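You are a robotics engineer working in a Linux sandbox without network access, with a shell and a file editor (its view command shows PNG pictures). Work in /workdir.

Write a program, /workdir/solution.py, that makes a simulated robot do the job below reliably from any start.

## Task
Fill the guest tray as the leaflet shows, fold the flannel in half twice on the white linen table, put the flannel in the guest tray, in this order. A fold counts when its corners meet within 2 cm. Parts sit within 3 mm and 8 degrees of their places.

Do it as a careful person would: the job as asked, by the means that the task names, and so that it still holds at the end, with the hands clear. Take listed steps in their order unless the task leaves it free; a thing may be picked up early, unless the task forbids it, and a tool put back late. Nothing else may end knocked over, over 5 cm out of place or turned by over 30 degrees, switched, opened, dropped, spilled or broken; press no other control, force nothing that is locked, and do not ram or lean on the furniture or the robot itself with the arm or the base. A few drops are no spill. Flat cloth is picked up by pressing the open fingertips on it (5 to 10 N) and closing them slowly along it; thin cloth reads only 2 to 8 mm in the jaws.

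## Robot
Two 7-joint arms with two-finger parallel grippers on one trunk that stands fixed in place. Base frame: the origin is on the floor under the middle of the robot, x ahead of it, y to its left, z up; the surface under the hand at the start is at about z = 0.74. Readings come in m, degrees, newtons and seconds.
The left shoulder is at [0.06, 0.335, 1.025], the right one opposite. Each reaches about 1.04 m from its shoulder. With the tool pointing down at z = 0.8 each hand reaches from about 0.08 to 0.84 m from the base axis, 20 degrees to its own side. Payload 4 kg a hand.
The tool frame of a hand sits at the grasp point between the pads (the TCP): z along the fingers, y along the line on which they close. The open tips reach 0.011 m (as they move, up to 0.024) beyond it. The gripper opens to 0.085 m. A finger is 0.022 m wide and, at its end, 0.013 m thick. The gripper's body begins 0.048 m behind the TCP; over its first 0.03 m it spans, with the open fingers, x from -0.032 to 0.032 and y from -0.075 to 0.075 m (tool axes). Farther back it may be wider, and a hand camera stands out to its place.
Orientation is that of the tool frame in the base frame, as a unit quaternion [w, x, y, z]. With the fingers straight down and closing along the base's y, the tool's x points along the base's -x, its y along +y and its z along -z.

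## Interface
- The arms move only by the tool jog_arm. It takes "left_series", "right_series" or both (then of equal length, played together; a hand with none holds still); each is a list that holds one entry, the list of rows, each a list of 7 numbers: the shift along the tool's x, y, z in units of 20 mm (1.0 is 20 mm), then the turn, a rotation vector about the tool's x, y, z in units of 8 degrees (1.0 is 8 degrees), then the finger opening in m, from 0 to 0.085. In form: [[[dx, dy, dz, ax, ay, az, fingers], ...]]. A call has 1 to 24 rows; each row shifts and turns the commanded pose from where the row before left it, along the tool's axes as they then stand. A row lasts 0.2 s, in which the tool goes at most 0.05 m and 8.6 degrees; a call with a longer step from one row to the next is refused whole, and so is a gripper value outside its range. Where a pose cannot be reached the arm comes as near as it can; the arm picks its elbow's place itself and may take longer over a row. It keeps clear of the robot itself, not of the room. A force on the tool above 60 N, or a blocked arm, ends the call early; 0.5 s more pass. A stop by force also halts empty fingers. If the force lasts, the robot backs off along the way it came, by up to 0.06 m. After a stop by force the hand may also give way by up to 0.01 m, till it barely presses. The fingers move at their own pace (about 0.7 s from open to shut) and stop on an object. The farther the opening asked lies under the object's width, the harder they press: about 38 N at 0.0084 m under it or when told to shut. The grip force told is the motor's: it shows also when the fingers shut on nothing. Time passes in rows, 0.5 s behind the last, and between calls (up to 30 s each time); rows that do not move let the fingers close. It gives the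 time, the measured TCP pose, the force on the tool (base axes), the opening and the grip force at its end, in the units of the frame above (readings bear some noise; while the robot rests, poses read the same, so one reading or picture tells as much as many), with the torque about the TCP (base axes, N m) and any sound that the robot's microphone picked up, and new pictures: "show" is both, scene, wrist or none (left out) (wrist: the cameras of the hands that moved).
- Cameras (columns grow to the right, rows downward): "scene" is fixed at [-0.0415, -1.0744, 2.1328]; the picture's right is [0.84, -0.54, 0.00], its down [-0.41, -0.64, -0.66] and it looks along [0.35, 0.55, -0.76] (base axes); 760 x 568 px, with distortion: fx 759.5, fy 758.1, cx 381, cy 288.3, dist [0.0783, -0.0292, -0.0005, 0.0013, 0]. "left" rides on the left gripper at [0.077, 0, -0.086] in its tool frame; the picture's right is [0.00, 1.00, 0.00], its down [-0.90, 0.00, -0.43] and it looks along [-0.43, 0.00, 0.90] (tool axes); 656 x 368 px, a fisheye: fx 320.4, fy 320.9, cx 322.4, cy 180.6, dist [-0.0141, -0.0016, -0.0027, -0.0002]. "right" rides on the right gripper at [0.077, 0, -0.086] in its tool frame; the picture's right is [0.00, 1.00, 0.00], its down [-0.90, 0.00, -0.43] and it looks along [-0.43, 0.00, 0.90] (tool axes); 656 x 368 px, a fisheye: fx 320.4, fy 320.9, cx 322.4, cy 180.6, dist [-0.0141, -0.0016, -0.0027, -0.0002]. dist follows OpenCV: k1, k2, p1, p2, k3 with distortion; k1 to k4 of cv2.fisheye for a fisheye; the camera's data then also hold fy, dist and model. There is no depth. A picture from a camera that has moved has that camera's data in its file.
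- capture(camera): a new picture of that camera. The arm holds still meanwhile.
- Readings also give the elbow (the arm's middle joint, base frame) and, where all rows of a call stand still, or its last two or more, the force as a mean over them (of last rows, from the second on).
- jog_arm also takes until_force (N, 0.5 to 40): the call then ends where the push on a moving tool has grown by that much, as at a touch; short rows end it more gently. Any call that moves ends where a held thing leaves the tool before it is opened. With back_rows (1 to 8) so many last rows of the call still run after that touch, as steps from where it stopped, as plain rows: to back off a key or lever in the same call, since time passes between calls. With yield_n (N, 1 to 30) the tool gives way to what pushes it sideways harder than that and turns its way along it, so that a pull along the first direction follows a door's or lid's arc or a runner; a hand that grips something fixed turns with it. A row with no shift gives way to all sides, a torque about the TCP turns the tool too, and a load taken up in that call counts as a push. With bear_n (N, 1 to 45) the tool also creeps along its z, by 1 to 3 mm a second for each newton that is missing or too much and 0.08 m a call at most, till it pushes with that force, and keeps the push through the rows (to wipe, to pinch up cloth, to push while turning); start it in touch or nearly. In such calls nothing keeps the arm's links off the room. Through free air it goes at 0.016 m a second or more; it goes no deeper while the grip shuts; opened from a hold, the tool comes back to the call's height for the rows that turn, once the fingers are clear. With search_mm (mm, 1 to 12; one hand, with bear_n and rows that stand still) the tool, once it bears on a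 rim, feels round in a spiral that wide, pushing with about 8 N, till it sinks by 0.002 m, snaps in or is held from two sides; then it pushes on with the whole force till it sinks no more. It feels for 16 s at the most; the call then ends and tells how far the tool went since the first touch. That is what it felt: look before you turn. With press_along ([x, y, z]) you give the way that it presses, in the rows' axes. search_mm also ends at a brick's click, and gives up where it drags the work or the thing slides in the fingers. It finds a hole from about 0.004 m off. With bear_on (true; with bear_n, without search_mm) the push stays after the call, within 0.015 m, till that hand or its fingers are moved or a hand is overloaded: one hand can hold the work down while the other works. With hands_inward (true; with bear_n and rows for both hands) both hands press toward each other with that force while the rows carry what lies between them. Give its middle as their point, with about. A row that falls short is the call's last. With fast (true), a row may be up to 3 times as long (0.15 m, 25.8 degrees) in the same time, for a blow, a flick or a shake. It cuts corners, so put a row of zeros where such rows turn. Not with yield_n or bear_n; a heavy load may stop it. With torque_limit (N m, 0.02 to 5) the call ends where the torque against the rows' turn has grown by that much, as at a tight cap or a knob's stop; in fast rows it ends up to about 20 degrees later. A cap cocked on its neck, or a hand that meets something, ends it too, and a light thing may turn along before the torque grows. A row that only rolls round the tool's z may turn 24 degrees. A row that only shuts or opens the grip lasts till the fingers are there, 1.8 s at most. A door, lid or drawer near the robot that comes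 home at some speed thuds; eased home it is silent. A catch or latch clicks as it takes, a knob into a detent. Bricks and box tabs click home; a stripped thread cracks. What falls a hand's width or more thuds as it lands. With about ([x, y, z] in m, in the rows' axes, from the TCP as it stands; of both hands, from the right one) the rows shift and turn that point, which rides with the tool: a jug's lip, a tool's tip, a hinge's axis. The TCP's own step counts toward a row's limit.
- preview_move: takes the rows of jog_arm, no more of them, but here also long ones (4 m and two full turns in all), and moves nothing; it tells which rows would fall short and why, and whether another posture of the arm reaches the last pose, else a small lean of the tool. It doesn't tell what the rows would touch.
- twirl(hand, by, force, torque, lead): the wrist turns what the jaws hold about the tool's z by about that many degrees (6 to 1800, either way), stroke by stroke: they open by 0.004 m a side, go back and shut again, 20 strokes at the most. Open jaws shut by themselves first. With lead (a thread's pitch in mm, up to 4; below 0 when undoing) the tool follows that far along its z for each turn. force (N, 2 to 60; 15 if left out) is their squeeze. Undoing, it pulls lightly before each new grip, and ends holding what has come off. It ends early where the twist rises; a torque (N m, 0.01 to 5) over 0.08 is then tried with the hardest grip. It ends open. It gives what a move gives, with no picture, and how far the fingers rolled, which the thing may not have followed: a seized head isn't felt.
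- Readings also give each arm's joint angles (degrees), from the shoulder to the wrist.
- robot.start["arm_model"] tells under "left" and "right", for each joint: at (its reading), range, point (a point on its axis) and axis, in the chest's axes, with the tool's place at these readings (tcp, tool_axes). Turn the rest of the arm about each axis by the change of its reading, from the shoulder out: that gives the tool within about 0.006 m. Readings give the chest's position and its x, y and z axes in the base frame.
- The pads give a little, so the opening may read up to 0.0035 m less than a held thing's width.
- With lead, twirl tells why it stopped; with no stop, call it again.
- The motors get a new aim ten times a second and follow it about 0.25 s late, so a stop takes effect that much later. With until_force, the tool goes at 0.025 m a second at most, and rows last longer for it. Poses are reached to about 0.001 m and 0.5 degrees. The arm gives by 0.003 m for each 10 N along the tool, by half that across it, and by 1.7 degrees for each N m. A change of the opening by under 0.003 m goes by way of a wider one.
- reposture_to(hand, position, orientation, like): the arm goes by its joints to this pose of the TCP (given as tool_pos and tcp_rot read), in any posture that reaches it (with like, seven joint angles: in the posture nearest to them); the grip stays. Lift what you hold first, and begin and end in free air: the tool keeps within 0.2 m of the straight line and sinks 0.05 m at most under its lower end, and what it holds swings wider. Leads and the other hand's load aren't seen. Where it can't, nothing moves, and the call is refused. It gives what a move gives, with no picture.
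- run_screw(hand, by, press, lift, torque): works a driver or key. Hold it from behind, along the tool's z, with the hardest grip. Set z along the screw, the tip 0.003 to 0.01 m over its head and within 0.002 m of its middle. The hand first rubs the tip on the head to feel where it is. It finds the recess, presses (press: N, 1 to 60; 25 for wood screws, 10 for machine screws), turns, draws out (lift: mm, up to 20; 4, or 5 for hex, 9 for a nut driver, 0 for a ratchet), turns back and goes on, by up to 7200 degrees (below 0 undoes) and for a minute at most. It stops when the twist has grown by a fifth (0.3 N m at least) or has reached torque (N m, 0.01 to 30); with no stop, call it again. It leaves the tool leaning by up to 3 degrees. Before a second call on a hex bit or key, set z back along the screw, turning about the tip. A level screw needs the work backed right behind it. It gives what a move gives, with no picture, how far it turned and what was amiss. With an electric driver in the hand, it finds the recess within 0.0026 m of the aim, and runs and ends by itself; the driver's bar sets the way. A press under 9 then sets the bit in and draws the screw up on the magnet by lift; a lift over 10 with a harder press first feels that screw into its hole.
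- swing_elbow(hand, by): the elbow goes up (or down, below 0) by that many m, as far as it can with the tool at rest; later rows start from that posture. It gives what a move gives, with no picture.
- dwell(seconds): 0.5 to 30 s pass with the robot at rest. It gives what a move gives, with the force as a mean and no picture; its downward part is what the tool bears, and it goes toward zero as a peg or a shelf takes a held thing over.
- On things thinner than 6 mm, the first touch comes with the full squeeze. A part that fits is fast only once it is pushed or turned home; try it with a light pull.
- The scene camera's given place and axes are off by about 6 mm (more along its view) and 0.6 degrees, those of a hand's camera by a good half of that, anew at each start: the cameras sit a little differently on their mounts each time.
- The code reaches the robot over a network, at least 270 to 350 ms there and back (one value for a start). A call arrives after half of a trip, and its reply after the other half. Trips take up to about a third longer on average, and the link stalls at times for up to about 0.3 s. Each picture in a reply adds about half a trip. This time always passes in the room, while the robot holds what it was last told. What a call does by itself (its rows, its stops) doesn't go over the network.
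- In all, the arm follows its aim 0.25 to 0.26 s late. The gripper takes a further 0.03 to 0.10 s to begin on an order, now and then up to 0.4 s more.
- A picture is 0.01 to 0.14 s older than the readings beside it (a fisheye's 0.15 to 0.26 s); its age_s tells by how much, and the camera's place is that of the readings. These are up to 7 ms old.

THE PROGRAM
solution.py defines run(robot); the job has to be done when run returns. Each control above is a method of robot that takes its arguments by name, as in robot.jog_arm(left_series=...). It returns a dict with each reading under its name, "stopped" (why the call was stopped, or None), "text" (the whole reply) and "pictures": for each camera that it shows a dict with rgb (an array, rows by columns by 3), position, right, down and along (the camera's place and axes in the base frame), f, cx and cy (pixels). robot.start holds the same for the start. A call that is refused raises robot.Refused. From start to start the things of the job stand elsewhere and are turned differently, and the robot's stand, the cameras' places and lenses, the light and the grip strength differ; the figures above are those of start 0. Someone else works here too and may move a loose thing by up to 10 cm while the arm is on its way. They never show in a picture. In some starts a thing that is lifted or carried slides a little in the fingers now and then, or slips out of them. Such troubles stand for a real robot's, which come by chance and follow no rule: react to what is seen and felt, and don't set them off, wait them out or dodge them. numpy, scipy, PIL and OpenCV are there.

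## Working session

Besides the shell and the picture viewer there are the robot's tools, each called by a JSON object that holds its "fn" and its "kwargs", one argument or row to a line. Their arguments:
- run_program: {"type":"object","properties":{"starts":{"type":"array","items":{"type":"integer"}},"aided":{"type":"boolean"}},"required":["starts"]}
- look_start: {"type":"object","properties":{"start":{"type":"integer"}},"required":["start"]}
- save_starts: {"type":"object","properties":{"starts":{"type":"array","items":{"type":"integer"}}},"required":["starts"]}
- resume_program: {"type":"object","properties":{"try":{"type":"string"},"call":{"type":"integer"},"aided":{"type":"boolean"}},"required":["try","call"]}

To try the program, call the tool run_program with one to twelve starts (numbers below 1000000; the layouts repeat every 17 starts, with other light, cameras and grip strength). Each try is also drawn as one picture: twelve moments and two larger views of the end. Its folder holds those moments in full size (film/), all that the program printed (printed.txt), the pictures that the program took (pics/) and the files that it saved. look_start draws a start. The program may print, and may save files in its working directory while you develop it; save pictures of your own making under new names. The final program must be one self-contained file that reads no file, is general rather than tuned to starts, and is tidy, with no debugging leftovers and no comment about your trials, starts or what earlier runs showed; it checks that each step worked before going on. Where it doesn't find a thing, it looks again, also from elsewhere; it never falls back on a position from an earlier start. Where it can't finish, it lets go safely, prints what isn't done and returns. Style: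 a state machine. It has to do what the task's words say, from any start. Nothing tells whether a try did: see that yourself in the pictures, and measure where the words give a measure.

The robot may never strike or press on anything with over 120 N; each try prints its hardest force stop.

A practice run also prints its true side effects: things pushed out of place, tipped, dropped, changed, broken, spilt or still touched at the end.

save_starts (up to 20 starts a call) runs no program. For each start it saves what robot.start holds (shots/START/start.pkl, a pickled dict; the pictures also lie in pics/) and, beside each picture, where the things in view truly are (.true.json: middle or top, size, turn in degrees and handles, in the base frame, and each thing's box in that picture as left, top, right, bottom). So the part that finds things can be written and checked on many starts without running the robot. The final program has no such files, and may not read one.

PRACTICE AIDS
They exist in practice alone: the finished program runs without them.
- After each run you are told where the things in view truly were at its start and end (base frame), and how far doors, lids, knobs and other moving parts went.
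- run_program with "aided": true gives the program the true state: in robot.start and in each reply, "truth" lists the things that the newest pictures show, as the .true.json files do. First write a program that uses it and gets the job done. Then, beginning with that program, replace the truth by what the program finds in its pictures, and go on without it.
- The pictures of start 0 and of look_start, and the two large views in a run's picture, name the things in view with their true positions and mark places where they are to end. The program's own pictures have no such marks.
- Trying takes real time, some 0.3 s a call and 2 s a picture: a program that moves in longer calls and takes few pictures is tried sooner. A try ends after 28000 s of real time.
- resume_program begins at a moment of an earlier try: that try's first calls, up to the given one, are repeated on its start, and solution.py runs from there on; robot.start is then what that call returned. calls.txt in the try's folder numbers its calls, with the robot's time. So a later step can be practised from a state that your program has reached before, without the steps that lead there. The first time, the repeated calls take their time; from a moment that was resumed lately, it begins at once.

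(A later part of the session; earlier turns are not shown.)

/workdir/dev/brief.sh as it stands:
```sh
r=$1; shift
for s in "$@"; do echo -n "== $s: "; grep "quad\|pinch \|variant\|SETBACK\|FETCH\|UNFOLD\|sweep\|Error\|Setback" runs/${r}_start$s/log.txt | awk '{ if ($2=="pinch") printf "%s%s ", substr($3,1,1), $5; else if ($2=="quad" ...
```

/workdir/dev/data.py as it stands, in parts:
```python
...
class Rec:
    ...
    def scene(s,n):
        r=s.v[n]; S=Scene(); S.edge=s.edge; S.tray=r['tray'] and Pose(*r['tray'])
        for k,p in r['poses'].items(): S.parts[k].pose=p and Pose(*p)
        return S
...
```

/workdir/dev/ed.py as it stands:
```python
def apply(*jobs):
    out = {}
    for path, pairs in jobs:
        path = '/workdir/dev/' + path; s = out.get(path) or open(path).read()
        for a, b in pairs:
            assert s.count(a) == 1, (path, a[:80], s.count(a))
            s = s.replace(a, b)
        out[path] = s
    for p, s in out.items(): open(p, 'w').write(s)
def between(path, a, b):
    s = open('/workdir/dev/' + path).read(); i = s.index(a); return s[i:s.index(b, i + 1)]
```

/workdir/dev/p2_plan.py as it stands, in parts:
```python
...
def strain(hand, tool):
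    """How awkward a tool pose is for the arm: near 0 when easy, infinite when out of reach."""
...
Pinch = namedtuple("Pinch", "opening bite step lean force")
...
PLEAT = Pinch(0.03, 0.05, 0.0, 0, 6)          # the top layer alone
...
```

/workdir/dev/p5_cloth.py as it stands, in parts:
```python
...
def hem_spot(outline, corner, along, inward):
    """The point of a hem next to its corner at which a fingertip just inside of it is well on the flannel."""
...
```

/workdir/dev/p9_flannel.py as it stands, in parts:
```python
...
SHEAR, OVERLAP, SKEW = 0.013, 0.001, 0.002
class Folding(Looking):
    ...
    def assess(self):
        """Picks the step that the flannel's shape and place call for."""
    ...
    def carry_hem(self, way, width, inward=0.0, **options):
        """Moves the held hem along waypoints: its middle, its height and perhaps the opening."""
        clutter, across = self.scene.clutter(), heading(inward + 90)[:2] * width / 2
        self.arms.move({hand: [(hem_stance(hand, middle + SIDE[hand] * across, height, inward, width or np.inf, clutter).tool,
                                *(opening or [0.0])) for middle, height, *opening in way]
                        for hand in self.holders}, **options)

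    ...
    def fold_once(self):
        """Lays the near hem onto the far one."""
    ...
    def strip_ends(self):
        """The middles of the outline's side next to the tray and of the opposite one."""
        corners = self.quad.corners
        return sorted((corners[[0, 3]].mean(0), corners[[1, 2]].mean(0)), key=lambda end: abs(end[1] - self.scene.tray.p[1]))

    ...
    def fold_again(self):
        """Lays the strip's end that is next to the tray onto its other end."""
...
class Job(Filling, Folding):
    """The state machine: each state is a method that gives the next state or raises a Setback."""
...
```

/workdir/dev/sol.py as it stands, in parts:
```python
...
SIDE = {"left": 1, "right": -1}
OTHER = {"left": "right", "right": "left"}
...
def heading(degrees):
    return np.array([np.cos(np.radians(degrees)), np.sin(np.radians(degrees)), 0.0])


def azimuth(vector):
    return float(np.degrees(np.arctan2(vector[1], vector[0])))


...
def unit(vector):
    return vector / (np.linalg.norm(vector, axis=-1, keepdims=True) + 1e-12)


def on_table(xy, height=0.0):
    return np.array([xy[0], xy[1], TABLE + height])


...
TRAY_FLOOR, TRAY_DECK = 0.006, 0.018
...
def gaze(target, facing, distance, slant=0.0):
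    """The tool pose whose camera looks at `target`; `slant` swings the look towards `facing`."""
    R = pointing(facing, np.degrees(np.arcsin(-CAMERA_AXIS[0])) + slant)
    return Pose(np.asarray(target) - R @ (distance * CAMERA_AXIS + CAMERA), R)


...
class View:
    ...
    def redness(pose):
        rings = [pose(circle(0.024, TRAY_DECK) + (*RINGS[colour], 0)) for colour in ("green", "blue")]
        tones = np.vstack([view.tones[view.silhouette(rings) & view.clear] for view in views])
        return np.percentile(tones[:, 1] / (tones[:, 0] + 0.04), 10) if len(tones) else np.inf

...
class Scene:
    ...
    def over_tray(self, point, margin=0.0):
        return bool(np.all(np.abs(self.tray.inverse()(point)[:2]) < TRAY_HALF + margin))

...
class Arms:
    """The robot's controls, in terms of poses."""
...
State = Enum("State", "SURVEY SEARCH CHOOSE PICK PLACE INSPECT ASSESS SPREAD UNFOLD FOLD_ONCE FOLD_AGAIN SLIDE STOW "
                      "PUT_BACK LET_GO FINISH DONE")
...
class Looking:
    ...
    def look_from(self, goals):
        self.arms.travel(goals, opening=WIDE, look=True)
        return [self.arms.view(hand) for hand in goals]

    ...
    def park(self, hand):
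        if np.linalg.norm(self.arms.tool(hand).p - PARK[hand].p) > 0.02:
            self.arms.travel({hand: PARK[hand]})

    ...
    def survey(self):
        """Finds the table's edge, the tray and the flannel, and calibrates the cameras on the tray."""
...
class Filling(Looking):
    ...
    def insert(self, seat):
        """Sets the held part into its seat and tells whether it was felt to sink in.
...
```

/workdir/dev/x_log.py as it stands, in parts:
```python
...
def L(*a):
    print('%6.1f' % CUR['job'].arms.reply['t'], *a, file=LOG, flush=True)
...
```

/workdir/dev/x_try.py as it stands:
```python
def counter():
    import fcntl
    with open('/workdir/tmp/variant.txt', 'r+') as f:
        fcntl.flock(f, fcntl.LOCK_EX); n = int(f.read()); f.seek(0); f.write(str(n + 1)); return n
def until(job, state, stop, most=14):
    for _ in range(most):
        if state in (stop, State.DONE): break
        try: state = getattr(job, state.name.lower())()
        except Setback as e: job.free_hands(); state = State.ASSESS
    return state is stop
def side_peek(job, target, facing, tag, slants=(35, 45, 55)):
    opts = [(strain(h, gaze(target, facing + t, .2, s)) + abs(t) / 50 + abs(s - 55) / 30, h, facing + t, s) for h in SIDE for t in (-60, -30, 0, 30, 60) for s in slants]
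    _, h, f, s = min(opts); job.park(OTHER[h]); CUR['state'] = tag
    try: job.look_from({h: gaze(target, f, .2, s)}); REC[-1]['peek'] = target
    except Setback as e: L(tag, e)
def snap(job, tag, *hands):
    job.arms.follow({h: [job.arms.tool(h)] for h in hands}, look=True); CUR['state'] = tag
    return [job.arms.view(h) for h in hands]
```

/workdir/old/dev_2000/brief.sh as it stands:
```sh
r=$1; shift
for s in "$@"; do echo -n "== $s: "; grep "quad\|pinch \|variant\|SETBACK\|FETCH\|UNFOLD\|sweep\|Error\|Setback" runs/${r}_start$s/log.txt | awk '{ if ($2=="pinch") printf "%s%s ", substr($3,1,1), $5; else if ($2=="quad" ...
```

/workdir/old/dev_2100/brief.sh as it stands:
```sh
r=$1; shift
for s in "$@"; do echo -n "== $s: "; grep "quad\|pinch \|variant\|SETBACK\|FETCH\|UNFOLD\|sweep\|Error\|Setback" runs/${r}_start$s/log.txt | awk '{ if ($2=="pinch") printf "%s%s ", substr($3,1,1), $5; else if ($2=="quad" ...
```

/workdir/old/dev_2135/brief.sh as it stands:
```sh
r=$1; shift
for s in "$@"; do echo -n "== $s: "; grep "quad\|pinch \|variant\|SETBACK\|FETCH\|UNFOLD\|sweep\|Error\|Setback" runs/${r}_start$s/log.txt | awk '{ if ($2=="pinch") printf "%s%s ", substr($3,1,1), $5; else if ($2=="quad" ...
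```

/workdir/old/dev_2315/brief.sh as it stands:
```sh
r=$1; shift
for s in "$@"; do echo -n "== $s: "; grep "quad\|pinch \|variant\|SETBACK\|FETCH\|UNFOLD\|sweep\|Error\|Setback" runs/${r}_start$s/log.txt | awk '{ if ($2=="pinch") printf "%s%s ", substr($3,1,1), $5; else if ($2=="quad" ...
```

```bash
cd /workdir
python3 - <<'EOF'
import sys; sys.path.insert(0,'/workdir/dev')
from ed import *
apply(("p9_flannel.py", [
 (between("p9_flannel.py", "OFF_END = ", "OVER_WALL = "), '''OFF_END = ((-0.048, 0.022, 0.02), (-0.04, 0.022, 0.04), (-0.032, 0.022, 0.06), (-0.022, 0.022, 0.085),
           (0.05, 0.026, 0.085), (0.05, 0.07, 0.085))
'''),
 ("(-0.056, 0.041, 0), (-0.048, 0.022, 0))", "(-0.058, 0.041, 0), (-0.052, 0.022, 0))"),
 (between("p9_flannel.py", '''        """Opens the fingers a little and''', "    def free_hands"), '''        """Lets the hem spring out flat: the leading fingers open, then the trailing ones follow them, rising."""
        way = [(0.4 * opening, 0.016, opening) for opening in (0.01, 0.02, 0.04, 0.06)] + [(0.06, 0.03, 0.06), (0.06, 0.07, 0.06)]
        self.carry_hem([(middle + on * heading(inward)[:2], *rest) for on, *rest in way], width, inward, step=0.01)

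'''),
 ("hem_spot(self.scene.flannel, corner, -SIDE[hand] * across, ahead)", "hem_spot(self.scene.flannel, corner, -SIDE[hand] * across, ahead, pinch.bite)"),
 ("pinch = PLEAT if doubled else HEM", "pinch = PLEAT if doubled else FIRM"),
 ("((0.114, 0.034), (0.26, 0.074), (0.49, 0.089), (0.74, 0.074), (0.88, 0.039))]", "((0.12, 0.036), (0.28, 0.076), (0.52, 0.096), (0.76, 0.08), (0.91, 0.046))]"),
 ("SHEAR, OVERLAP, SKEW = 0.013, 0.001, 0.002", "SHEAR, OVERLAP, SKEW = 0.011, -0.002, 0.002"),
]), ("p5_cloth.py", [("def hem_spot(outline, corner, along, inward):", "def hem_spot(outline, corner, along, inward, bite):"), ("(HEM.bite + 0.006)", "(bite + 0.006)")]),
("p2_plan.py", [("PLEAT = Pinch(0.03,", "FIRM = Pinch(0.045, 0.03, 0.0026, 6, 8)       # the same, deeper in the jaws\nPLEAT = Pinch(0.03,")]))
EOF
cat > tmp/exp.py <<'EOF'
_pinch = Job.pinch
def pinch(self, ways, force):
    st = CUR['state']; _pinch(self, ways, force)
    if len(ways) == 2: snap(self, 'pinched' + ('0' if st == 'spread' else '1'), *SIDE); CUR['state'] = st
Job.pinch = pinch
_move = Arms.move
def move(self, ways, **k):
    _move(self, ways, **k); j = CUR['job']
    if CUR.get('state') == 'fold_again' and k.get('step') == .02: snap(j, 'down2', *ways); CUR['state'] = 'fold_again'
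Arms.move = move
def corner_peek(job, tag):
    crease, ends = job.strip_ends(); out = unit(ends - crease); c = max(job.quad.corners, key=lambda c: c @ (out + [1, 0]))
    z = TRAY_FLOOR * job.scene.over_tray(on_table(job.quad.centre)) + .007
    opts = [(strain(h, g) + abs(t) / 100, h, g) for h in SIDE for t in (-60, -30, 0, 30, 60) for g in [gaze(on_table(c - .01 * out, z), azimuth(-out) + t, .17, 25)]]
    _, h, g = min(opts, key=first_of); job.park(OTHER[h]); CUR['state'] = tag
    try: job.look_from({h: g}); REC[-1]['corner'] = (on_table(c, z), out)
    except Setback as e: L(tag, e)
def dev_run(job):
    global FIRM, HEM, OVERLAP
    n = counter(); L('variant', 'S%dF%d' % (n % 2, n % 3)); job.survey()
    FIRM = [Pinch(0.045, 0.03, 0.0026, 6, 8), Pinch(0.05, 0.04, 0.0026, 6, 8)][n % 2]
    HEM, OVERLAP = [(HEM, -.002), (Pinch(0.04, 0.024, 0.0024, 5, 7), -.016), (Pinch(0.045, 0.032, 0.0026, 6, 8), -.024)][n % 3]
    if not until(job, State.ASSESS, State.FOLD_ONCE, 6): return
    job.fold_once(); job.assess()
    if job.quad.sides[1::2].max() > .16: return
    job.fold_again(); state = job.assess(); corner_peek(job, 'table')
    if state is State.UNFOLD: return
    until(job, state, State.INSPECT, 7); corner_peek(job, 'tray')
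EOF
echo -n 0 > tmp/variant.txt; sh dev/build.sh "dev/x_log.py dev/x_try.py tmp/exp.py"
```

```text
(no output)
```

{"fn": "run_program", "kwargs": {
  "starts": [95,96,97,99,102,106,107,110,112,113,114,116],
  "aided": true
}}

```text
start 95: the program ran to its end; ended at 229 s after 67 calls; force stops 0; side effects: none; picture: runs/056_start95/film.png
truly, at the start (base frame, m): guest tray middle [0.609, -0.04, 0.754], turned -89.0 degrees; guest soap dish middle [0.521, -0.211, 0.753], turned 70.0 degrees; guest soap middle [0.509, -0.37, 0.751], turned -166.0 degrees; rinsing tumbler middle [0.867, -0.321, 0.783], turned -167.0 degrees; cotton pad jar middle [0.567, -0.453, 0.763], turned -130.0 degrees; jar lid middle [0.689, -0.235, 0.755], turned -103.0 degrees; small shampoo bottle middle [0.772, -0.32, 0.78], turned 60.0 degrees; small conditioner bottle middle [0.581, -0.354, 0.78], turned 81.0 degrees; small lotion bottle middle [0.764, -0.406, 0.78], turned -88.0 degrees; flannel middle [0.645, 0.327, 0.756]; white linen table top [0.735, 0.1, 0.74], turned 90.0 degrees; guest tray top [0.529, -0.042, 0.746], turned -89.0 degrees; guest tray leaflet middle [0.942, 0.031, 0.873], turned -99.0 degrees
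truly, at the end (base frame, m): guest tray middle [0.609, -0.04, 0.754], turned -89.0 degrees; guest soap dish middle [0.521, -0.211, 0.753], turned 70.0 degrees; guest soap middle [0.509, -0.37, 0.751], turned -166.0 degrees; rinsing tumbler middle [0.867, -0.321, 0.783], turned -167.0 degrees; cotton pad jar middle [0.567, -0.453, 0.763], turned -130.0 degrees; jar lid middle [0.689, -0.235, 0.755], turned -103.0 degrees; small shampoo bottle middle [0.772, -0.32, 0.78], turned 60.0 degrees; small conditioner bottle middle [0.581, -0.354, 0.78], turned 81.0 degrees; small lotion bottle middle [0.764, -0.406, 0.78], turned -88.0 degrees; flannel middle [0.533, -0.054, 0.759]; white linen table top [0.735, 0.1, 0.74], turned 90.0 degrees; guest tray top [0.529, -0.042, 0.746], turned -89.0 degrees; guest tray leaflet middle [0.942, 0.031, 0.873], turned -99.0 degrees

start 96: the program ran to its end; ended at 128 s after 37 calls; force stops 0; side effects: guest flannel is still touched; picture: runs/056_start96/film.png
truly, at the start (base frame, m): guest tray middle [0.601, -0.127, 0.754], turned 86.0 degrees; guest soap dish middle [0.485, -0.381, 0.753], turned -88.0 degrees; guest soap middle [0.536, -0.505, 0.751], turned -166.0 degrees; rinsing tumbler middle [0.736, -0.518, 0.783], turned -176.0 degrees; cotton pad jar middle [0.683, -0.379, 0.763], turned -163.0 degrees; jar lid middle [0.631, -0.511, 0.755], turned 3.0 degrees; small shampoo bottle middle [0.426, -0.59, 0.78], turned 120.0 degrees; small conditioner bottle middle [0.564, -0.391, 0.78], turned -174.0 degrees; small lotion bottle middle [0.471, -0.463, 0.78], turned 19.0 degrees; flannel middle [0.568, 0.195, 0.756]; white linen table top [0.735, -0.05, 0.74], turned 90.0 degrees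; guest tray top [0.682, -0.133, 0.746], turned 86.0 degrees
truly, at the end (base frame, m): guest tray middle [0.601, -0.127, 0.754], turned 86.0 degrees; guest soap dish middle [0.485, -0.381, 0.753], turned -88.0 degrees; guest soap middle [0.536, -0.505, 0.751], turned -166.0 degrees; rinsing tumbler middle [0.736, -0.518, 0.783], turned -176.0 degrees; cotton pad jar middle [0.683, -0.379, 0.763], turned -163.0 degrees; jar lid middle [0.631, -0.511, 0.755], turned 3.0 degrees; small shampoo bottle middle [0.426, -0.59, 0.78], turned 120.0 degrees; small conditioner bottle middle [0.564, -0.391, 0.78], turned -174.0 degrees; small lotion bottle middle [0.471, -0.463, 0.78], turned 19.0 degrees; flannel middle [0.587, 0.187, 0.743]; white linen table top [0.735, -0.05, 0.74], turned 90.0 degrees; guest tray top [0.682, -0.133, 0.746], turned 86.0 degrees
EXC Setback('the fingers did not catch the flannel')

start 97: the program ran to its end; ended at 297 s after 86 calls; force stops 0; side effects: none; picture: runs/056_start97/film.png
truly, at the start (base frame, m): guest tray middle [0.568, -0.06, 0.754], turned -103.0 degrees; guest soap dish middle [0.398, -0.266, 0.753], turned -120.0 degrees; guest soap middle [0.602, -0.375, 0.751], turned -165.0 degrees; rinsing tumbler middle [0.758, -0.338, 0.783], turned 121.0 degrees; cotton pad jar middle [0.669, -0.454, 0.763], turned 61.0 degrees; jar lid middle [0.521, -0.305, 0.755], turned 18.0 degrees; small shampoo bottle middle [0.382, -0.377, 0.78], turned 162.0 degrees; small conditioner bottle middle [0.594, -0.232, 0.78], turned -31.0 degrees; small lotion bottle middle [0.631, -0.302, 0.78], turned -95.0 degrees; flannel middle [0.569, 0.277, 0.757]; white linen table top [0.685, 0.05, 0.74],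 turned 90.0 degrees; guest tray top [0.489, -0.043, 0.746], turned -103.0 degrees
truly, at the end (base frame, m): guest tray middle [0.568, -0.06, 0.754], turned -103.0 degrees; guest soap dish middle [0.398, -0.266, 0.753], turned -120.0 degrees; guest soap middle [0.602, -0.375, 0.751], turned -165.0 degrees; rinsing tumbler middle [0.758, -0.338, 0.783], turned 121.0 degrees; cotton pad jar middle [0.669, -0.454, 0.763], turned 61.0 degrees; jar lid middle [0.521, -0.305, 0.755], turned 18.0 degrees; small shampoo bottle middle [0.382, -0.377, 0.78], turned 162.0 degrees; small conditioner bottle middle [0.594, -0.232, 0.78], turned -31.0 degrees; small lotion bottle middle [0.631, -0.302, 0.78], turned -95.0 degrees; flannel middle [0.485, -0.054, 0.759]; white linen table top [0.685, 0.05, 0.74], turned 90.0 degrees; guest tray top [0.489, -0.043, 0.746], turned -103.0 degrees; guest tray leaflet middle [0.908, -0.036, 0.873], turned -89.0 degrees

start 99: the program ran to its end; ended at 236 s after 66 calls; force stops 0; side effects: none; picture: runs/056_start99/film.png
truly, at the start (base frame, m): guest tray middle [0.588, -0.033, 0.754], turned -90.0 degrees; guest soap dish middle [0.39, -0.198, 0.753], turned -8.0 degrees; guest soap middle [0.428, -0.448, 0.751], turned -154.0 degrees; rinsing tumbler middle [0.63, -0.338, 0.783], turned -85.0 degrees; cotton pad jar middle [0.748, -0.402, 0.763], turned 24.0 degrees; jar lid middle [0.48, -0.204, 0.755], turned -6.0 degrees; small shampoo bottle middle [0.627, -0.259, 0.78], turned 81.0 degrees; small conditioner bottle middle [0.528, -0.364, 0.78], turned 97.0 degrees; small lotion bottle middle [0.412, -0.337, 0.78], turned -82.0 degrees; flannel middle [0.63, 0.277, 0.755]; white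 linen table top [0.685, 0.05, 0.74], turned 90.0 degrees; guest tray top [0.507, -0.034, 0.746], turned -90.0 degrees
truly, at the end (base frame, m): guest tray middle [0.588, -0.033, 0.754], turned -90.0 degrees; guest soap dish middle [0.39, -0.198, 0.753], turned -8.0 degrees; guest soap middle [0.428, -0.448, 0.751], turned -154.0 degrees; rinsing tumbler middle [0.63, -0.338, 0.783], turned -85.0 degrees; cotton pad jar middle [0.748, -0.402, 0.763], turned 24.0 degrees; jar lid middle [0.48, -0.204, 0.755], turned -6.0 degrees; small shampoo bottle middle [0.627, -0.259, 0.78], turned 81.0 degrees; small conditioner bottle middle [0.528, -0.364, 0.78], turned 97.0 degrees; small lotion bottle middle [0.412, -0.337, 0.78], turned -82.0 degrees; flannel middle [0.508, -0.049, 0.759]; white linen table top [0.685, 0.05, 0.74], turned 90.0 degrees; guest tray top [0.507, -0.034, 0.746], turned -90.0 degrees

start 102: the program ran to its end; ended at 239 s after 68 calls; force stops 0; side effects: none; picture: runs/056_start102/film.png
truly, at the start (base frame, m): guest tray middle [0.603, -0.04, 0.754], turned -71.0 degrees; guest soap dish middle [0.428, -0.256, 0.753], turned -95.0 degrees; guest soap middle [0.385, -0.364, 0.751], turned -47.0 degrees; rinsing tumbler middle [0.707, -0.283, 0.783], turned -47.0 degrees; cotton pad jar middle [0.825, -0.258, 0.763], turned 97.0 degrees; jar lid middle [0.529, -0.511, 0.755], turned -13.0 degrees; small shampoo bottle middle [0.563, -0.401, 0.78], turned -155.0 degrees; small conditioner bottle middle [0.699, -0.464, 0.78], turned 71.0 degrees; small lotion bottle middle [0.456, -0.4, 0.78], turned 4.0 degrees; flannel middle [0.632, 0.219, 0.758]; white linen table top [0.685, 0.05, 0.74], turned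 90.0 degrees; guest tray top [0.527, -0.065, 0.746], turned -71.0 degrees; guest tray leaflet middle [0.929, 0.05, 0.873], turned -90.0 degrees
truly, at the end (base frame, m): guest tray middle [0.603, -0.04, 0.754], turned -71.0 degrees; guest soap dish middle [0.428, -0.256, 0.753], turned -95.0 degrees; guest soap middle [0.385, -0.364, 0.751], turned -47.0 degrees; rinsing tumbler middle [0.707, -0.283, 0.783], turned -47.0 degrees; cotton pad jar middle [0.825, -0.258, 0.763], turned 97.0 degrees; jar lid middle [0.529, -0.511, 0.755], turned -13.0 degrees; small shampoo bottle middle [0.563, -0.401, 0.78], turned -155.0 degrees; small conditioner bottle middle [0.699, -0.464, 0.78], turned 71.0 degrees; small lotion bottle middle [0.456, -0.4, 0.78], turned 4.0 degrees; flannel middle [0.53, -0.07, 0.758]; white linen table top [0.685, 0.05, 0.74], turned 90.0 degrees; guest tray top [0.527, -0.065, 0.746], turned -71.0 degrees; guest tray leaflet middle [0.929, 0.05, 0.873], turned -90.0 degrees

start 106: the program ran to its end; ended at 239 s after 68 calls; force stops 0; side effects: guest flannel is still touched; picture: runs/056_start106/film.png
truly, at the start (base frame, m): guest tray middle [0.714, -0.116, 0.754], turned -78.0 degrees; guest soap dish middle [0.639, -0.347, 0.753], turned -90.0 degrees; guest soap middle [0.591, -0.477, 0.751], turned 9.0 degrees; rinsing tumbler middle [0.775, -0.464, 0.783], turned 20.0 degrees; cotton pad jar middle [0.554, -0.359, 0.763], turned 18.0 degrees; jar lid middle [0.79, -0.34, 0.755], turned -149.0 degrees; small shampoo bottle middle [0.48, -0.493, 0.78], turned 140.0 degrees; small conditioner bottle middle [0.686, -0.477, 0.78], turned 81.0 degrees; small lotion bottle middle [0.619, -0.568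, 0.78], turned 48.0 degrees; flannel middle [0.611, 0.119, 0.755]; white linen table top [0.785, -0.05, 0.74], turned 90.0 degrees; guest tray top [0.635, -0.133, 0.746], turned -78.0 degrees
truly, at the end (base frame, m): guest tray middle [0.714, -0.116, 0.754], turned -78.0 degrees; guest soap dish middle [0.639, -0.347, 0.753], turned -90.0 degrees; guest soap middle [0.591, -0.477, 0.751], turned 9.0 degrees; rinsing tumbler middle [0.775, -0.464, 0.783], turned 20.0 degrees; cotton pad jar middle [0.554, -0.359, 0.763], turned 18.0 degrees; jar lid middle [0.79, -0.34, 0.755], turned -149.0 degrees; small shampoo bottle middle [0.48, -0.493, 0.78], turned 140.0 degrees; small conditioner bottle middle [0.686, -0.477, 0.78], turned 81.0 degrees; small lotion bottle middle [0.619, -0.568, 0.78], turned 48.0 degrees; flannel middle [0.637, -0.142, 0.76]; white linen table top [0.785, -0.05, 0.74], turned 90.0 degrees; guest tray top [0.635, -0.133, 0.746], turned -78.0 degrees; guest tray leaflet middle [1.023, -0.041, 0.873], turned -90.0 degrees

start 107: the program ran to its end; ended at 286 s after 83 calls; force stops 0; side effects: none; picture: runs/056_start107/film.png
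truly, at the start (base frame, m): guest tray middle [0.614, -0.087, 0.754], turned 75.0 degrees; guest soap dish middle [0.475, -0.342, 0.753], turned -18.0 degrees; guest soap middle [0.604, -0.548, 0.751], turned -155.0 degrees; rinsing tumbler middle [0.92, -0.328, 0.783], turned -111.0 degrees; cotton pad jar middle [0.573, -0.343, 0.763], turned 11.0 degrees; jar lid middle [0.742, -0.427, 0.755], turned -160.0 degrees; small shampoo bottle middle [0.798, -0.353, 0.78], turned -140.0 degrees; small conditioner bottle middle [0.646, -0.363, 0.78], turned 55.0 degrees; small lotion bottle middle [0.583, -0.422, 0.78], turned 169.0 degrees; flannel middle [0.592, 0.209, 0.755]; white linen table top [0.735, 0.0, 0.74], turned 90.0 degrees; guest tray top [0.692, -0.107, 0.746], turned 75.0 degrees
truly, at the end (base frame, m): guest tray middle [0.614, -0.087, 0.754], turned 75.0 degrees; guest soap dish middle [0.475, -0.342, 0.753], turned -18.0 degrees; guest soap middle [0.604, -0.548, 0.751], turned -155.0 degrees; rinsing tumbler middle [0.92, -0.328, 0.783], turned -111.0 degrees; cotton pad jar middle [0.573, -0.343, 0.763], turned 11.0 degrees; jar lid middle [0.742, -0.427, 0.755], turned -160.0 degrees; small shampoo bottle middle [0.798, -0.353, 0.78], turned -140.0 degrees; small conditioner bottle middle [0.646, -0.363, 0.78], turned 55.0 degrees; small lotion bottle middle [0.583, -0.422, 0.78], turned 169.0 degrees; flannel middle [0.685, -0.119, 0.76]; white linen table top [0.735, 0.0, 0.74], turned 90.0 degrees; guest tray top [0.692, -0.107, 0.746], turned 75.0 degrees; guest tray leaflet middle [0.949, 0.046, 0.873], turned -95.0 degrees

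start 110: the program ran to its end; ended at 284 s after 82 calls; force stops 0; side effects: guest flannel is still touched; picture: runs/056_start110/film.png
truly, at the start (base frame, m): guest tray middle [0.605, -0.124, 0.754], turned -72.0 degrees; guest soap dish middle [0.546, -0.336, 0.753], turned -160.0 degrees; guest soap middle [0.424, -0.413, 0.751], turned -66.0 degrees; rinsing tumbler middle [0.533, -0.446, 0.783], turned 99.0 degrees; cotton pad jar middle [0.413, -0.558, 0.763], turned 98.0 degrees; jar lid middle [0.834, -0.325, 0.755], turned -29.0 degrees; small shampoo bottle middle [0.353, -0.473, 0.78], turned 103.0 degrees; small conditioner bottle middle [0.667, -0.425, 0.78], turned 94.0 degrees; small lotion bottle middle [0.4, -0.347, 0.78], turned -89.0 degrees; flannel middle [0.503, 0.083, 0.757]; white linen table top [0.685, -0.05, 0.74], turned 90.0 degrees; guest tray top [0.528, -0.149, 0.746], turned -72.0 degrees
truly, at the end (base frame, m): guest tray middle [0.605, -0.124, 0.754], turned -72.0 degrees; guest soap dish middle [0.546, -0.336, 0.753], turned -160.0 degrees; guest soap middle [0.424, -0.413, 0.751], turned -66.0 degrees; rinsing tumbler middle [0.533, -0.446, 0.783], turned 99.0 degrees; cotton pad jar middle [0.413, -0.558, 0.763], turned 98.0 degrees; jar lid middle [0.834, -0.325, 0.755], turned -29.0 degrees; small shampoo bottle middle [0.353, -0.473, 0.78], turned 103.0 degrees; small conditioner bottle middle [0.667, -0.425, 0.78], turned 94.0 degrees; small lotion bottle middle [0.4, -0.347, 0.78], turned -89.0 degrees; flannel middle [0.534, -0.156, 0.759]; white linen table top [0.685, -0.05, 0.74], turned 90.0 degrees; guest tray top [0.528, -0.149, 0.746], turned -72.0 degrees; guest tray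 leaflet middle [0.928, -0.029, 0.873], turned -90.0 degrees

start 112: the program ran to its end; ended at 235 s after 66 calls; force stops 0; side effects: none; picture: runs/056_start112/film.png
truly, at the start (base frame, m): guest tray middle [0.61, -0.04, 0.754], turned -89.0 degrees; guest soap dish middle [0.522, -0.211, 0.753], turned 70.0 degrees; guest soap middle [0.509, -0.37, 0.751], turned -166.0 degrees; rinsing tumbler middle [0.867, -0.32, 0.783], turned -167.0 degrees; cotton pad jar middle [0.567, -0.453, 0.763], turned -130.0 degrees; jar lid middle [0.689, -0.235, 0.755], turned -103.0 degrees; small shampoo bottle middle [0.772, -0.32, 0.78], turned 60.0 degrees; small conditioner bottle middle [0.581, -0.354, 0.78], turned 81.0 degrees; small lotion bottle middle [0.764, -0.406, 0.78], turned -88.0 degrees; flannel middle [0.645, 0.327, 0.756]; white linen table top [0.735, 0.1, 0.74], turned 90.0 degrees; guest tray top [0.529, -0.042, 0.746], turned -89.0 degrees
truly, at the end (base frame, m): guest tray middle [0.61, -0.04, 0.754], turned -89.0 degrees; guest soap dish middle [0.522, -0.211, 0.753], turned 70.0 degrees; guest soap middle [0.509, -0.37, 0.751], turned -166.0 degrees; rinsing tumbler middle [0.867, -0.32, 0.783], turned -167.0 degrees; cotton pad jar middle [0.567, -0.453, 0.763], turned -130.0 degrees; jar lid middle [0.689, -0.235, 0.755], turned -103.0 degrees; small shampoo bottle middle [0.772, -0.32, 0.78], turned 60.0 degrees; small conditioner bottle middle [0.581, -0.354, 0.78], turned 81.0 degrees; small lotion bottle middle [0.764, -0.406, 0.78], turned -88.0 degrees; flannel middle [0.529, -0.054, 0.759]; white linen table top [0.735, 0.1, 0.74], turned 90.0 degrees; guest tray top [0.529, -0.042, 0.746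], turned -89.0 degrees; guest tray leaflet middle [0.942, 0.031, 0.873], turned -99.0 degrees

start 113: the program ran to its end; ended at 243 s after 69 calls; force stops 0; side effects: none; picture: runs/056_start113/film.png
truly, at the start (base frame, m): guest tray middle [0.601, -0.127, 0.754], turned 86.0 degrees; guest soap dish middle [0.485, -0.381, 0.753], turned -88.0 degrees; guest soap middle [0.536, -0.505, 0.751], turned -166.0 degrees; rinsing tumbler middle [0.736, -0.518, 0.783], turned -176.0 degrees; cotton pad jar middle [0.683, -0.379, 0.763], turned -163.0 degrees; jar lid middle [0.631, -0.511, 0.755], turned 3.0 degrees; small shampoo bottle middle [0.426, -0.59, 0.78], turned 120.0 degrees; small conditioner bottle middle [0.564, -0.391, 0.78], turned -174.0 degrees; small lotion bottle middle [0.471, -0.463, 0.78], turned 19.0 degrees; flannel middle [0.568, 0.195, 0.756]; white linen table top [0.735, -0.05, 0.74], turned 90.0 degrees; guest tray top [0.682, -0.133, 0.746], turned 86.0 degrees
truly, at the end (base frame, m): guest tray middle [0.601, -0.127, 0.754], turned 86.0 degrees; guest soap dish middle [0.485, -0.381, 0.753], turned -88.0 degrees; guest soap middle [0.536, -0.505, 0.751], turned -166.0 degrees; rinsing tumbler middle [0.736, -0.518, 0.783], turned -176.0 degrees; cotton pad jar middle [0.683, -0.379, 0.763], turned -163.0 degrees; jar lid middle [0.631, -0.511, 0.755], turned 3.0 degrees; small shampoo bottle middle [0.426, -0.59, 0.78], turned 120.0 degrees; small conditioner bottle middle [0.564, -0.391, 0.78], turned -174.0 degrees; small lotion bottle middle [0.471, -0.463, 0.78], turned 19.0 degrees; flannel middle [0.688, -0.139, 0.759]; white linen table top [0.735, -0.05, 0.74], turned 90.0 degrees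; guest tray top [0.682, -0.133, 0.746], turned 86.0 degrees; guest tray leaflet middle [0.911, -0.112, 0.873], turned -91.0 degrees

start 114: the program ran to its end; ended at 238 s after 67 calls; force stops 0; side effects: none; picture: runs/056_start114/film.png
truly, at the start (base frame, m): guest tray middle [0.568, -0.06, 0.754], turned -103.0 degrees; guest soap dish middle [0.398, -0.266, 0.753], turned -120.0 degrees; guest soap middle [0.602, -0.375, 0.751], turned -165.0 degrees; rinsing tumbler middle [0.758, -0.337, 0.783], turned 121.0 degrees; cotton pad jar middle [0.669, -0.453, 0.763], turned 61.0 degrees; jar lid middle [0.521, -0.305, 0.755], turned 18.0 degrees; small shampoo bottle middle [0.382, -0.377, 0.78], turned 162.0 degrees; small conditioner bottle middle [0.594, -0.232, 0.78], turned -31.0 degrees; small lotion bottle middle [0.631, -0.302, 0.78], turned -94.0 degrees; flannel middle [0.569, 0.277, 0.757]; white linen table top [0.685, 0.05, 0.74], turned 90.0 degrees; guest tray top [0.489, -0.043, 0.746], turned -103.0 degrees
truly, at the end (base frame, m): guest tray middle [0.568, -0.06, 0.754], turned -103.0 degrees; guest soap dish middle [0.398, -0.266, 0.753], turned -120.0 degrees; guest soap middle [0.602, -0.375, 0.751], turned -165.0 degrees; rinsing tumbler middle [0.758, -0.337, 0.783], turned 121.0 degrees; cotton pad jar middle [0.669, -0.453, 0.763], turned 61.0 degrees; jar lid middle [0.521, -0.305, 0.755], turned 18.0 degrees; small shampoo bottle middle [0.382, -0.377, 0.78], turned 162.0 degrees; small conditioner bottle middle [0.594, -0.232, 0.78], turned -31.0 degrees; small lotion bottle middle [0.631, -0.302, 0.78], turned -94.0 degrees; flannel middle [0.484, -0.058, 0.759]; white linen table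 top [0.685, 0.05, 0.74], turned 90.0 degrees; guest tray top [0.489, -0.043, 0.746], turned -103.0 degrees; guest tray leaflet middle [0.908, -0.036, 0.873], turned -88.0 degrees

start 116: the program ran to its end; ended at 247 s after 70 calls; force stops 0; side effects: none; picture: runs/056_start116/film.png
truly, at the start (base frame, m): guest tray middle [0.588, -0.033, 0.754], turned -90.0 degrees; guest soap dish middle [0.39, -0.198, 0.753], turned -8.0 degrees; guest soap middle [0.428, -0.448, 0.751], turned -154.0 degrees; rinsing tumbler middle [0.63, -0.338, 0.783], turned -85.0 degrees; cotton pad jar middle [0.748, -0.402, 0.763], turned 24.0 degrees; jar lid middle [0.48, -0.204, 0.755], turned -6.0 degrees; small shampoo bottle middle [0.627, -0.259, 0.78], turned 81.0 degrees; small conditioner bottle middle [0.528, -0.364, 0.78], turned 97.0 degrees; small lotion bottle middle [0.412, -0.337, 0.78], turned -82.0 degrees; flannel middle [0.63, 0.277, 0.755]; white linen table top [0.685, 0.05, 0.74], turned 90.0 degrees; guest tray top [0.507, -0.034, 0.746], turned -90.0 degrees; guest tray leaflet middle [0.911, 0.155, 0.873], turned -91.0 degrees
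truly, at the end (base frame, m): guest tray middle [0.588, -0.033, 0.754], turned -90.0 degrees; guest soap dish middle [0.39, -0.198, 0.753], turned -8.0 degrees; guest soap middle [0.428, -0.448, 0.751], turned -154.0 degrees; rinsing tumbler middle [0.63, -0.338, 0.783], turned -85.0 degrees; cotton pad jar middle [0.748, -0.402, 0.763], turned 24.0 degrees; jar lid middle [0.48, -0.204, 0.755], turned -6.0 degrees; small shampoo bottle middle [0.627, -0.259, 0.78], turned 81.0 degrees; small conditioner bottle middle [0.528, -0.364, 0.78], turned 97.0 degrees; small lotion bottle middle [0.412, -0.337, 0.78], turned -82.0 degrees; flannel middle [0.51, -0.04, 0.759]; white linen table top [0.685, 0.05, 0.74], turned 90.0 degrees; guest tray top [0.507, -0.034, 0.746], turned -90.0 degrees
```

```bash
cd /workdir; cat tmp/exp.py; sh dev/brief.sh 056 95 96 97 99 102 106 107 110 112 113 114 116 | head -150
```

```text
_pinch = Job.pinch
def pinch(self, ways, force):
    st = CUR['state']; _pinch(self, ways, force)
    if len(ways) == 2: snap(self, 'pinched' + ('0' if st == 'spread' else '1'), *SIDE); CUR['state'] = st
Job.pinch = pinch
_move = Arms.move
def move(self, ways, **k):
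    _move(self, ways, **k); j = CUR['job']
    if CUR.get('state') == 'fold_again' and k.get('step') == .02: snap(j, 'down2', *ways); CUR['state'] = 'fold_again'
Arms.move = move
def corner_peek(job, tag):
    crease, ends = job.strip_ends(); out = unit(ends - crease); c = max(job.quad.corners, key=lambda c: c @ (out + [1, 0]))
    z = TRAY_FLOOR * job.scene.over_tray(on_table(job.quad.centre)) + .007
    opts = [(strain(h, g) + abs(t) / 100, h, g) for h in SIDE for t in (-60, -30, 0, 30, 60) for g in [gaze(on_table(c - .01 * out, z), azimuth(-out) + t, .17, 25)]]
    _, h, g = min(opts, key=first_of); job.park(OTHER[h]); CUR['state'] = tag
    try: job.look_from({h: g}); REC[-1]['corner'] = (on_table(c, z), out)
    except Setback as e: L(tag, e)
def dev_run(job):
    global FIRM, HEM, OVERLAP
    n = counter(); L('variant', 'S%dF%d' % (n % 2, n % 3)); job.survey()
    FIRM = [Pinch(0.045, 0.03, 0.0026, 6, 8), Pinch(0.05, 0.04, 0.0026, 6, 8)][n % 2]
    HEM, OVERLAP = [(HEM, -.002), (Pinch(0.04, 0.024, 0.0024, 5, 7), -.016), (Pinch(0.045, 0.032, 0.0026, 6, 8), -.024)][n % 3]
    if not until(job, State.ASSESS, State.FOLD_ONCE, 6): return
    job.fold_once(); job.assess()
    if job.quad.sides[1::2].max() > .16: return
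    job.fold_again(); state = job.assess(); corner_peek(job, 'table')
    if state is State.UNFOLD: return
    until(job, state, State.INSPECT, 7); corner_peek(job, 'tray')
== 95: variant S1F0     | q0(a0.43 r19) r4.7 l3.6 q0(a0.97 r5) l2.4 r2.4 q1(267 130 269 130 r7) l8.6 q2(131 140 140 135 r3) l60.2 q2(132 136 141 138 r3) l10.5 q2(134 140 142 139 r4) 
== 96: variant S0F0     | q0(a0.46 r20) r3.7 l5.8 q0(a0.97 r3) l2.5 r0.1 SETBACK the fingers did not catch | Setback("the fingers did not catch the | the fingers did not catch the | 
== 97: variant S0F2     | q0(a0.44 r24) r4.4 l7.7 q0(a0.93 r9) r3.7 l4.0 q0(a0.98 r4) l4.0 r3.7 q1(267 133 270 134 r9) l7.8 q2(146 140 145 135 r7) l60.5 q2(145 139 148 137 r7) l11.3 q2(142 138 153 136 r5) 
== 99: variant S1F2     | q0(a0.46 r24) r4.2 l4.6 q0(a0.97 r8) l3.1 r4.5 q1(267 136 271 128 r11) l9.5 q2(135 133 143 138 r6) l60.5 q2(134 133 144 139 r6) l16.7 q2(136 134 147 139 r6) 
== 102: variant S0F2     | q0(a0.45 r18) r4.2 l5.1 q0(a0.99 r4) l5.7 r4.4 q1(268 134 272 132 r14) l6.8 q2(136 132 150 141 r5) l60.0 q2(137 133 149 140 r6) l10.2 q2(138 137 148 140 r8) 
== 106: variant S1F1     | q0(a0.46 r22) r4.7 l3.5 q0(a0.98 r5) l2.7 r2.4 q1(268 133 264 130 r6) l8.7 q2(136 144 142 136 r8) l59.9 q2(137 140 143 137 r8) r10.0 q2(136 146 151 136 r13) 
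== 107: variant S1F2     | q0(a0.43 r17) r4.6 l4.7 q0(a0.95 r8) r5.3 l6.8 q0(a0.99 r4) l4.2 r4.5 q1(264 136 272 133 r12) l8.6 q2(136 139 146 148 r8) l60.3 q2(136 138 145 149 r8) l8.9 q2(134 138 144 151 r6) 
== 110: variant S0F1     | q0(a0.45 r22) r4.0 l3.5 q0(a0.95 r15) r3.3 l4.5 q0(a0.98 r4) l6.5 r3.7 q1(266 134 274 128 r12) l7.9 q2(134 132 142 140 r6) l60.3 q2(134 131 142 140 r6) r11.6 q2(133 132 137 143 r8) 
== 112: variant S0F1     | q0(a0.43 r19) r4.5 l6.2 q0(a0.98 r6) l4.4 r2.3 q1(256 128 271 130 r9) l8.1 q2(128 145 134 141 r8) l60.1 q2(130 141 135 145 r7) l18.3 q2(133 144 139 144 r4) 
== 113: variant S1F1     | q0(a0.45 r20) r6.5 l8.2 q0(a0.98 r3) l4.4 r2.4 q1(261 129 282 132 r11) l7.1 q2(139 142 139 134 r6) l60.6 q2(140 140 140 136 r5) r12.6 q2(136 141 137 149 r11) 
== 114: variant S0F0     | q0(a0.44 r24) r4.7 l4.5 q0(a0.95 r5) l3.5 r2.9 q1(266 127 267 132 r4) l12.1 q2(134 139 159 141 r14) l60.5 q2(134 137 160 143 r16) l12.7 q2(140 137 158 145 r14) 
== 116: variant S1F0     | q0(a0.46 r24) r8.5 l5.7 q0(a0.96 r9) l3.7 r3.3 q1(267 129 268 131 r6) l8.8 q2(135 132 150 143 r8) l60.4 q2(134 132 150 143 r7) l9.9 q2(135 133 150 144 r5) 
```

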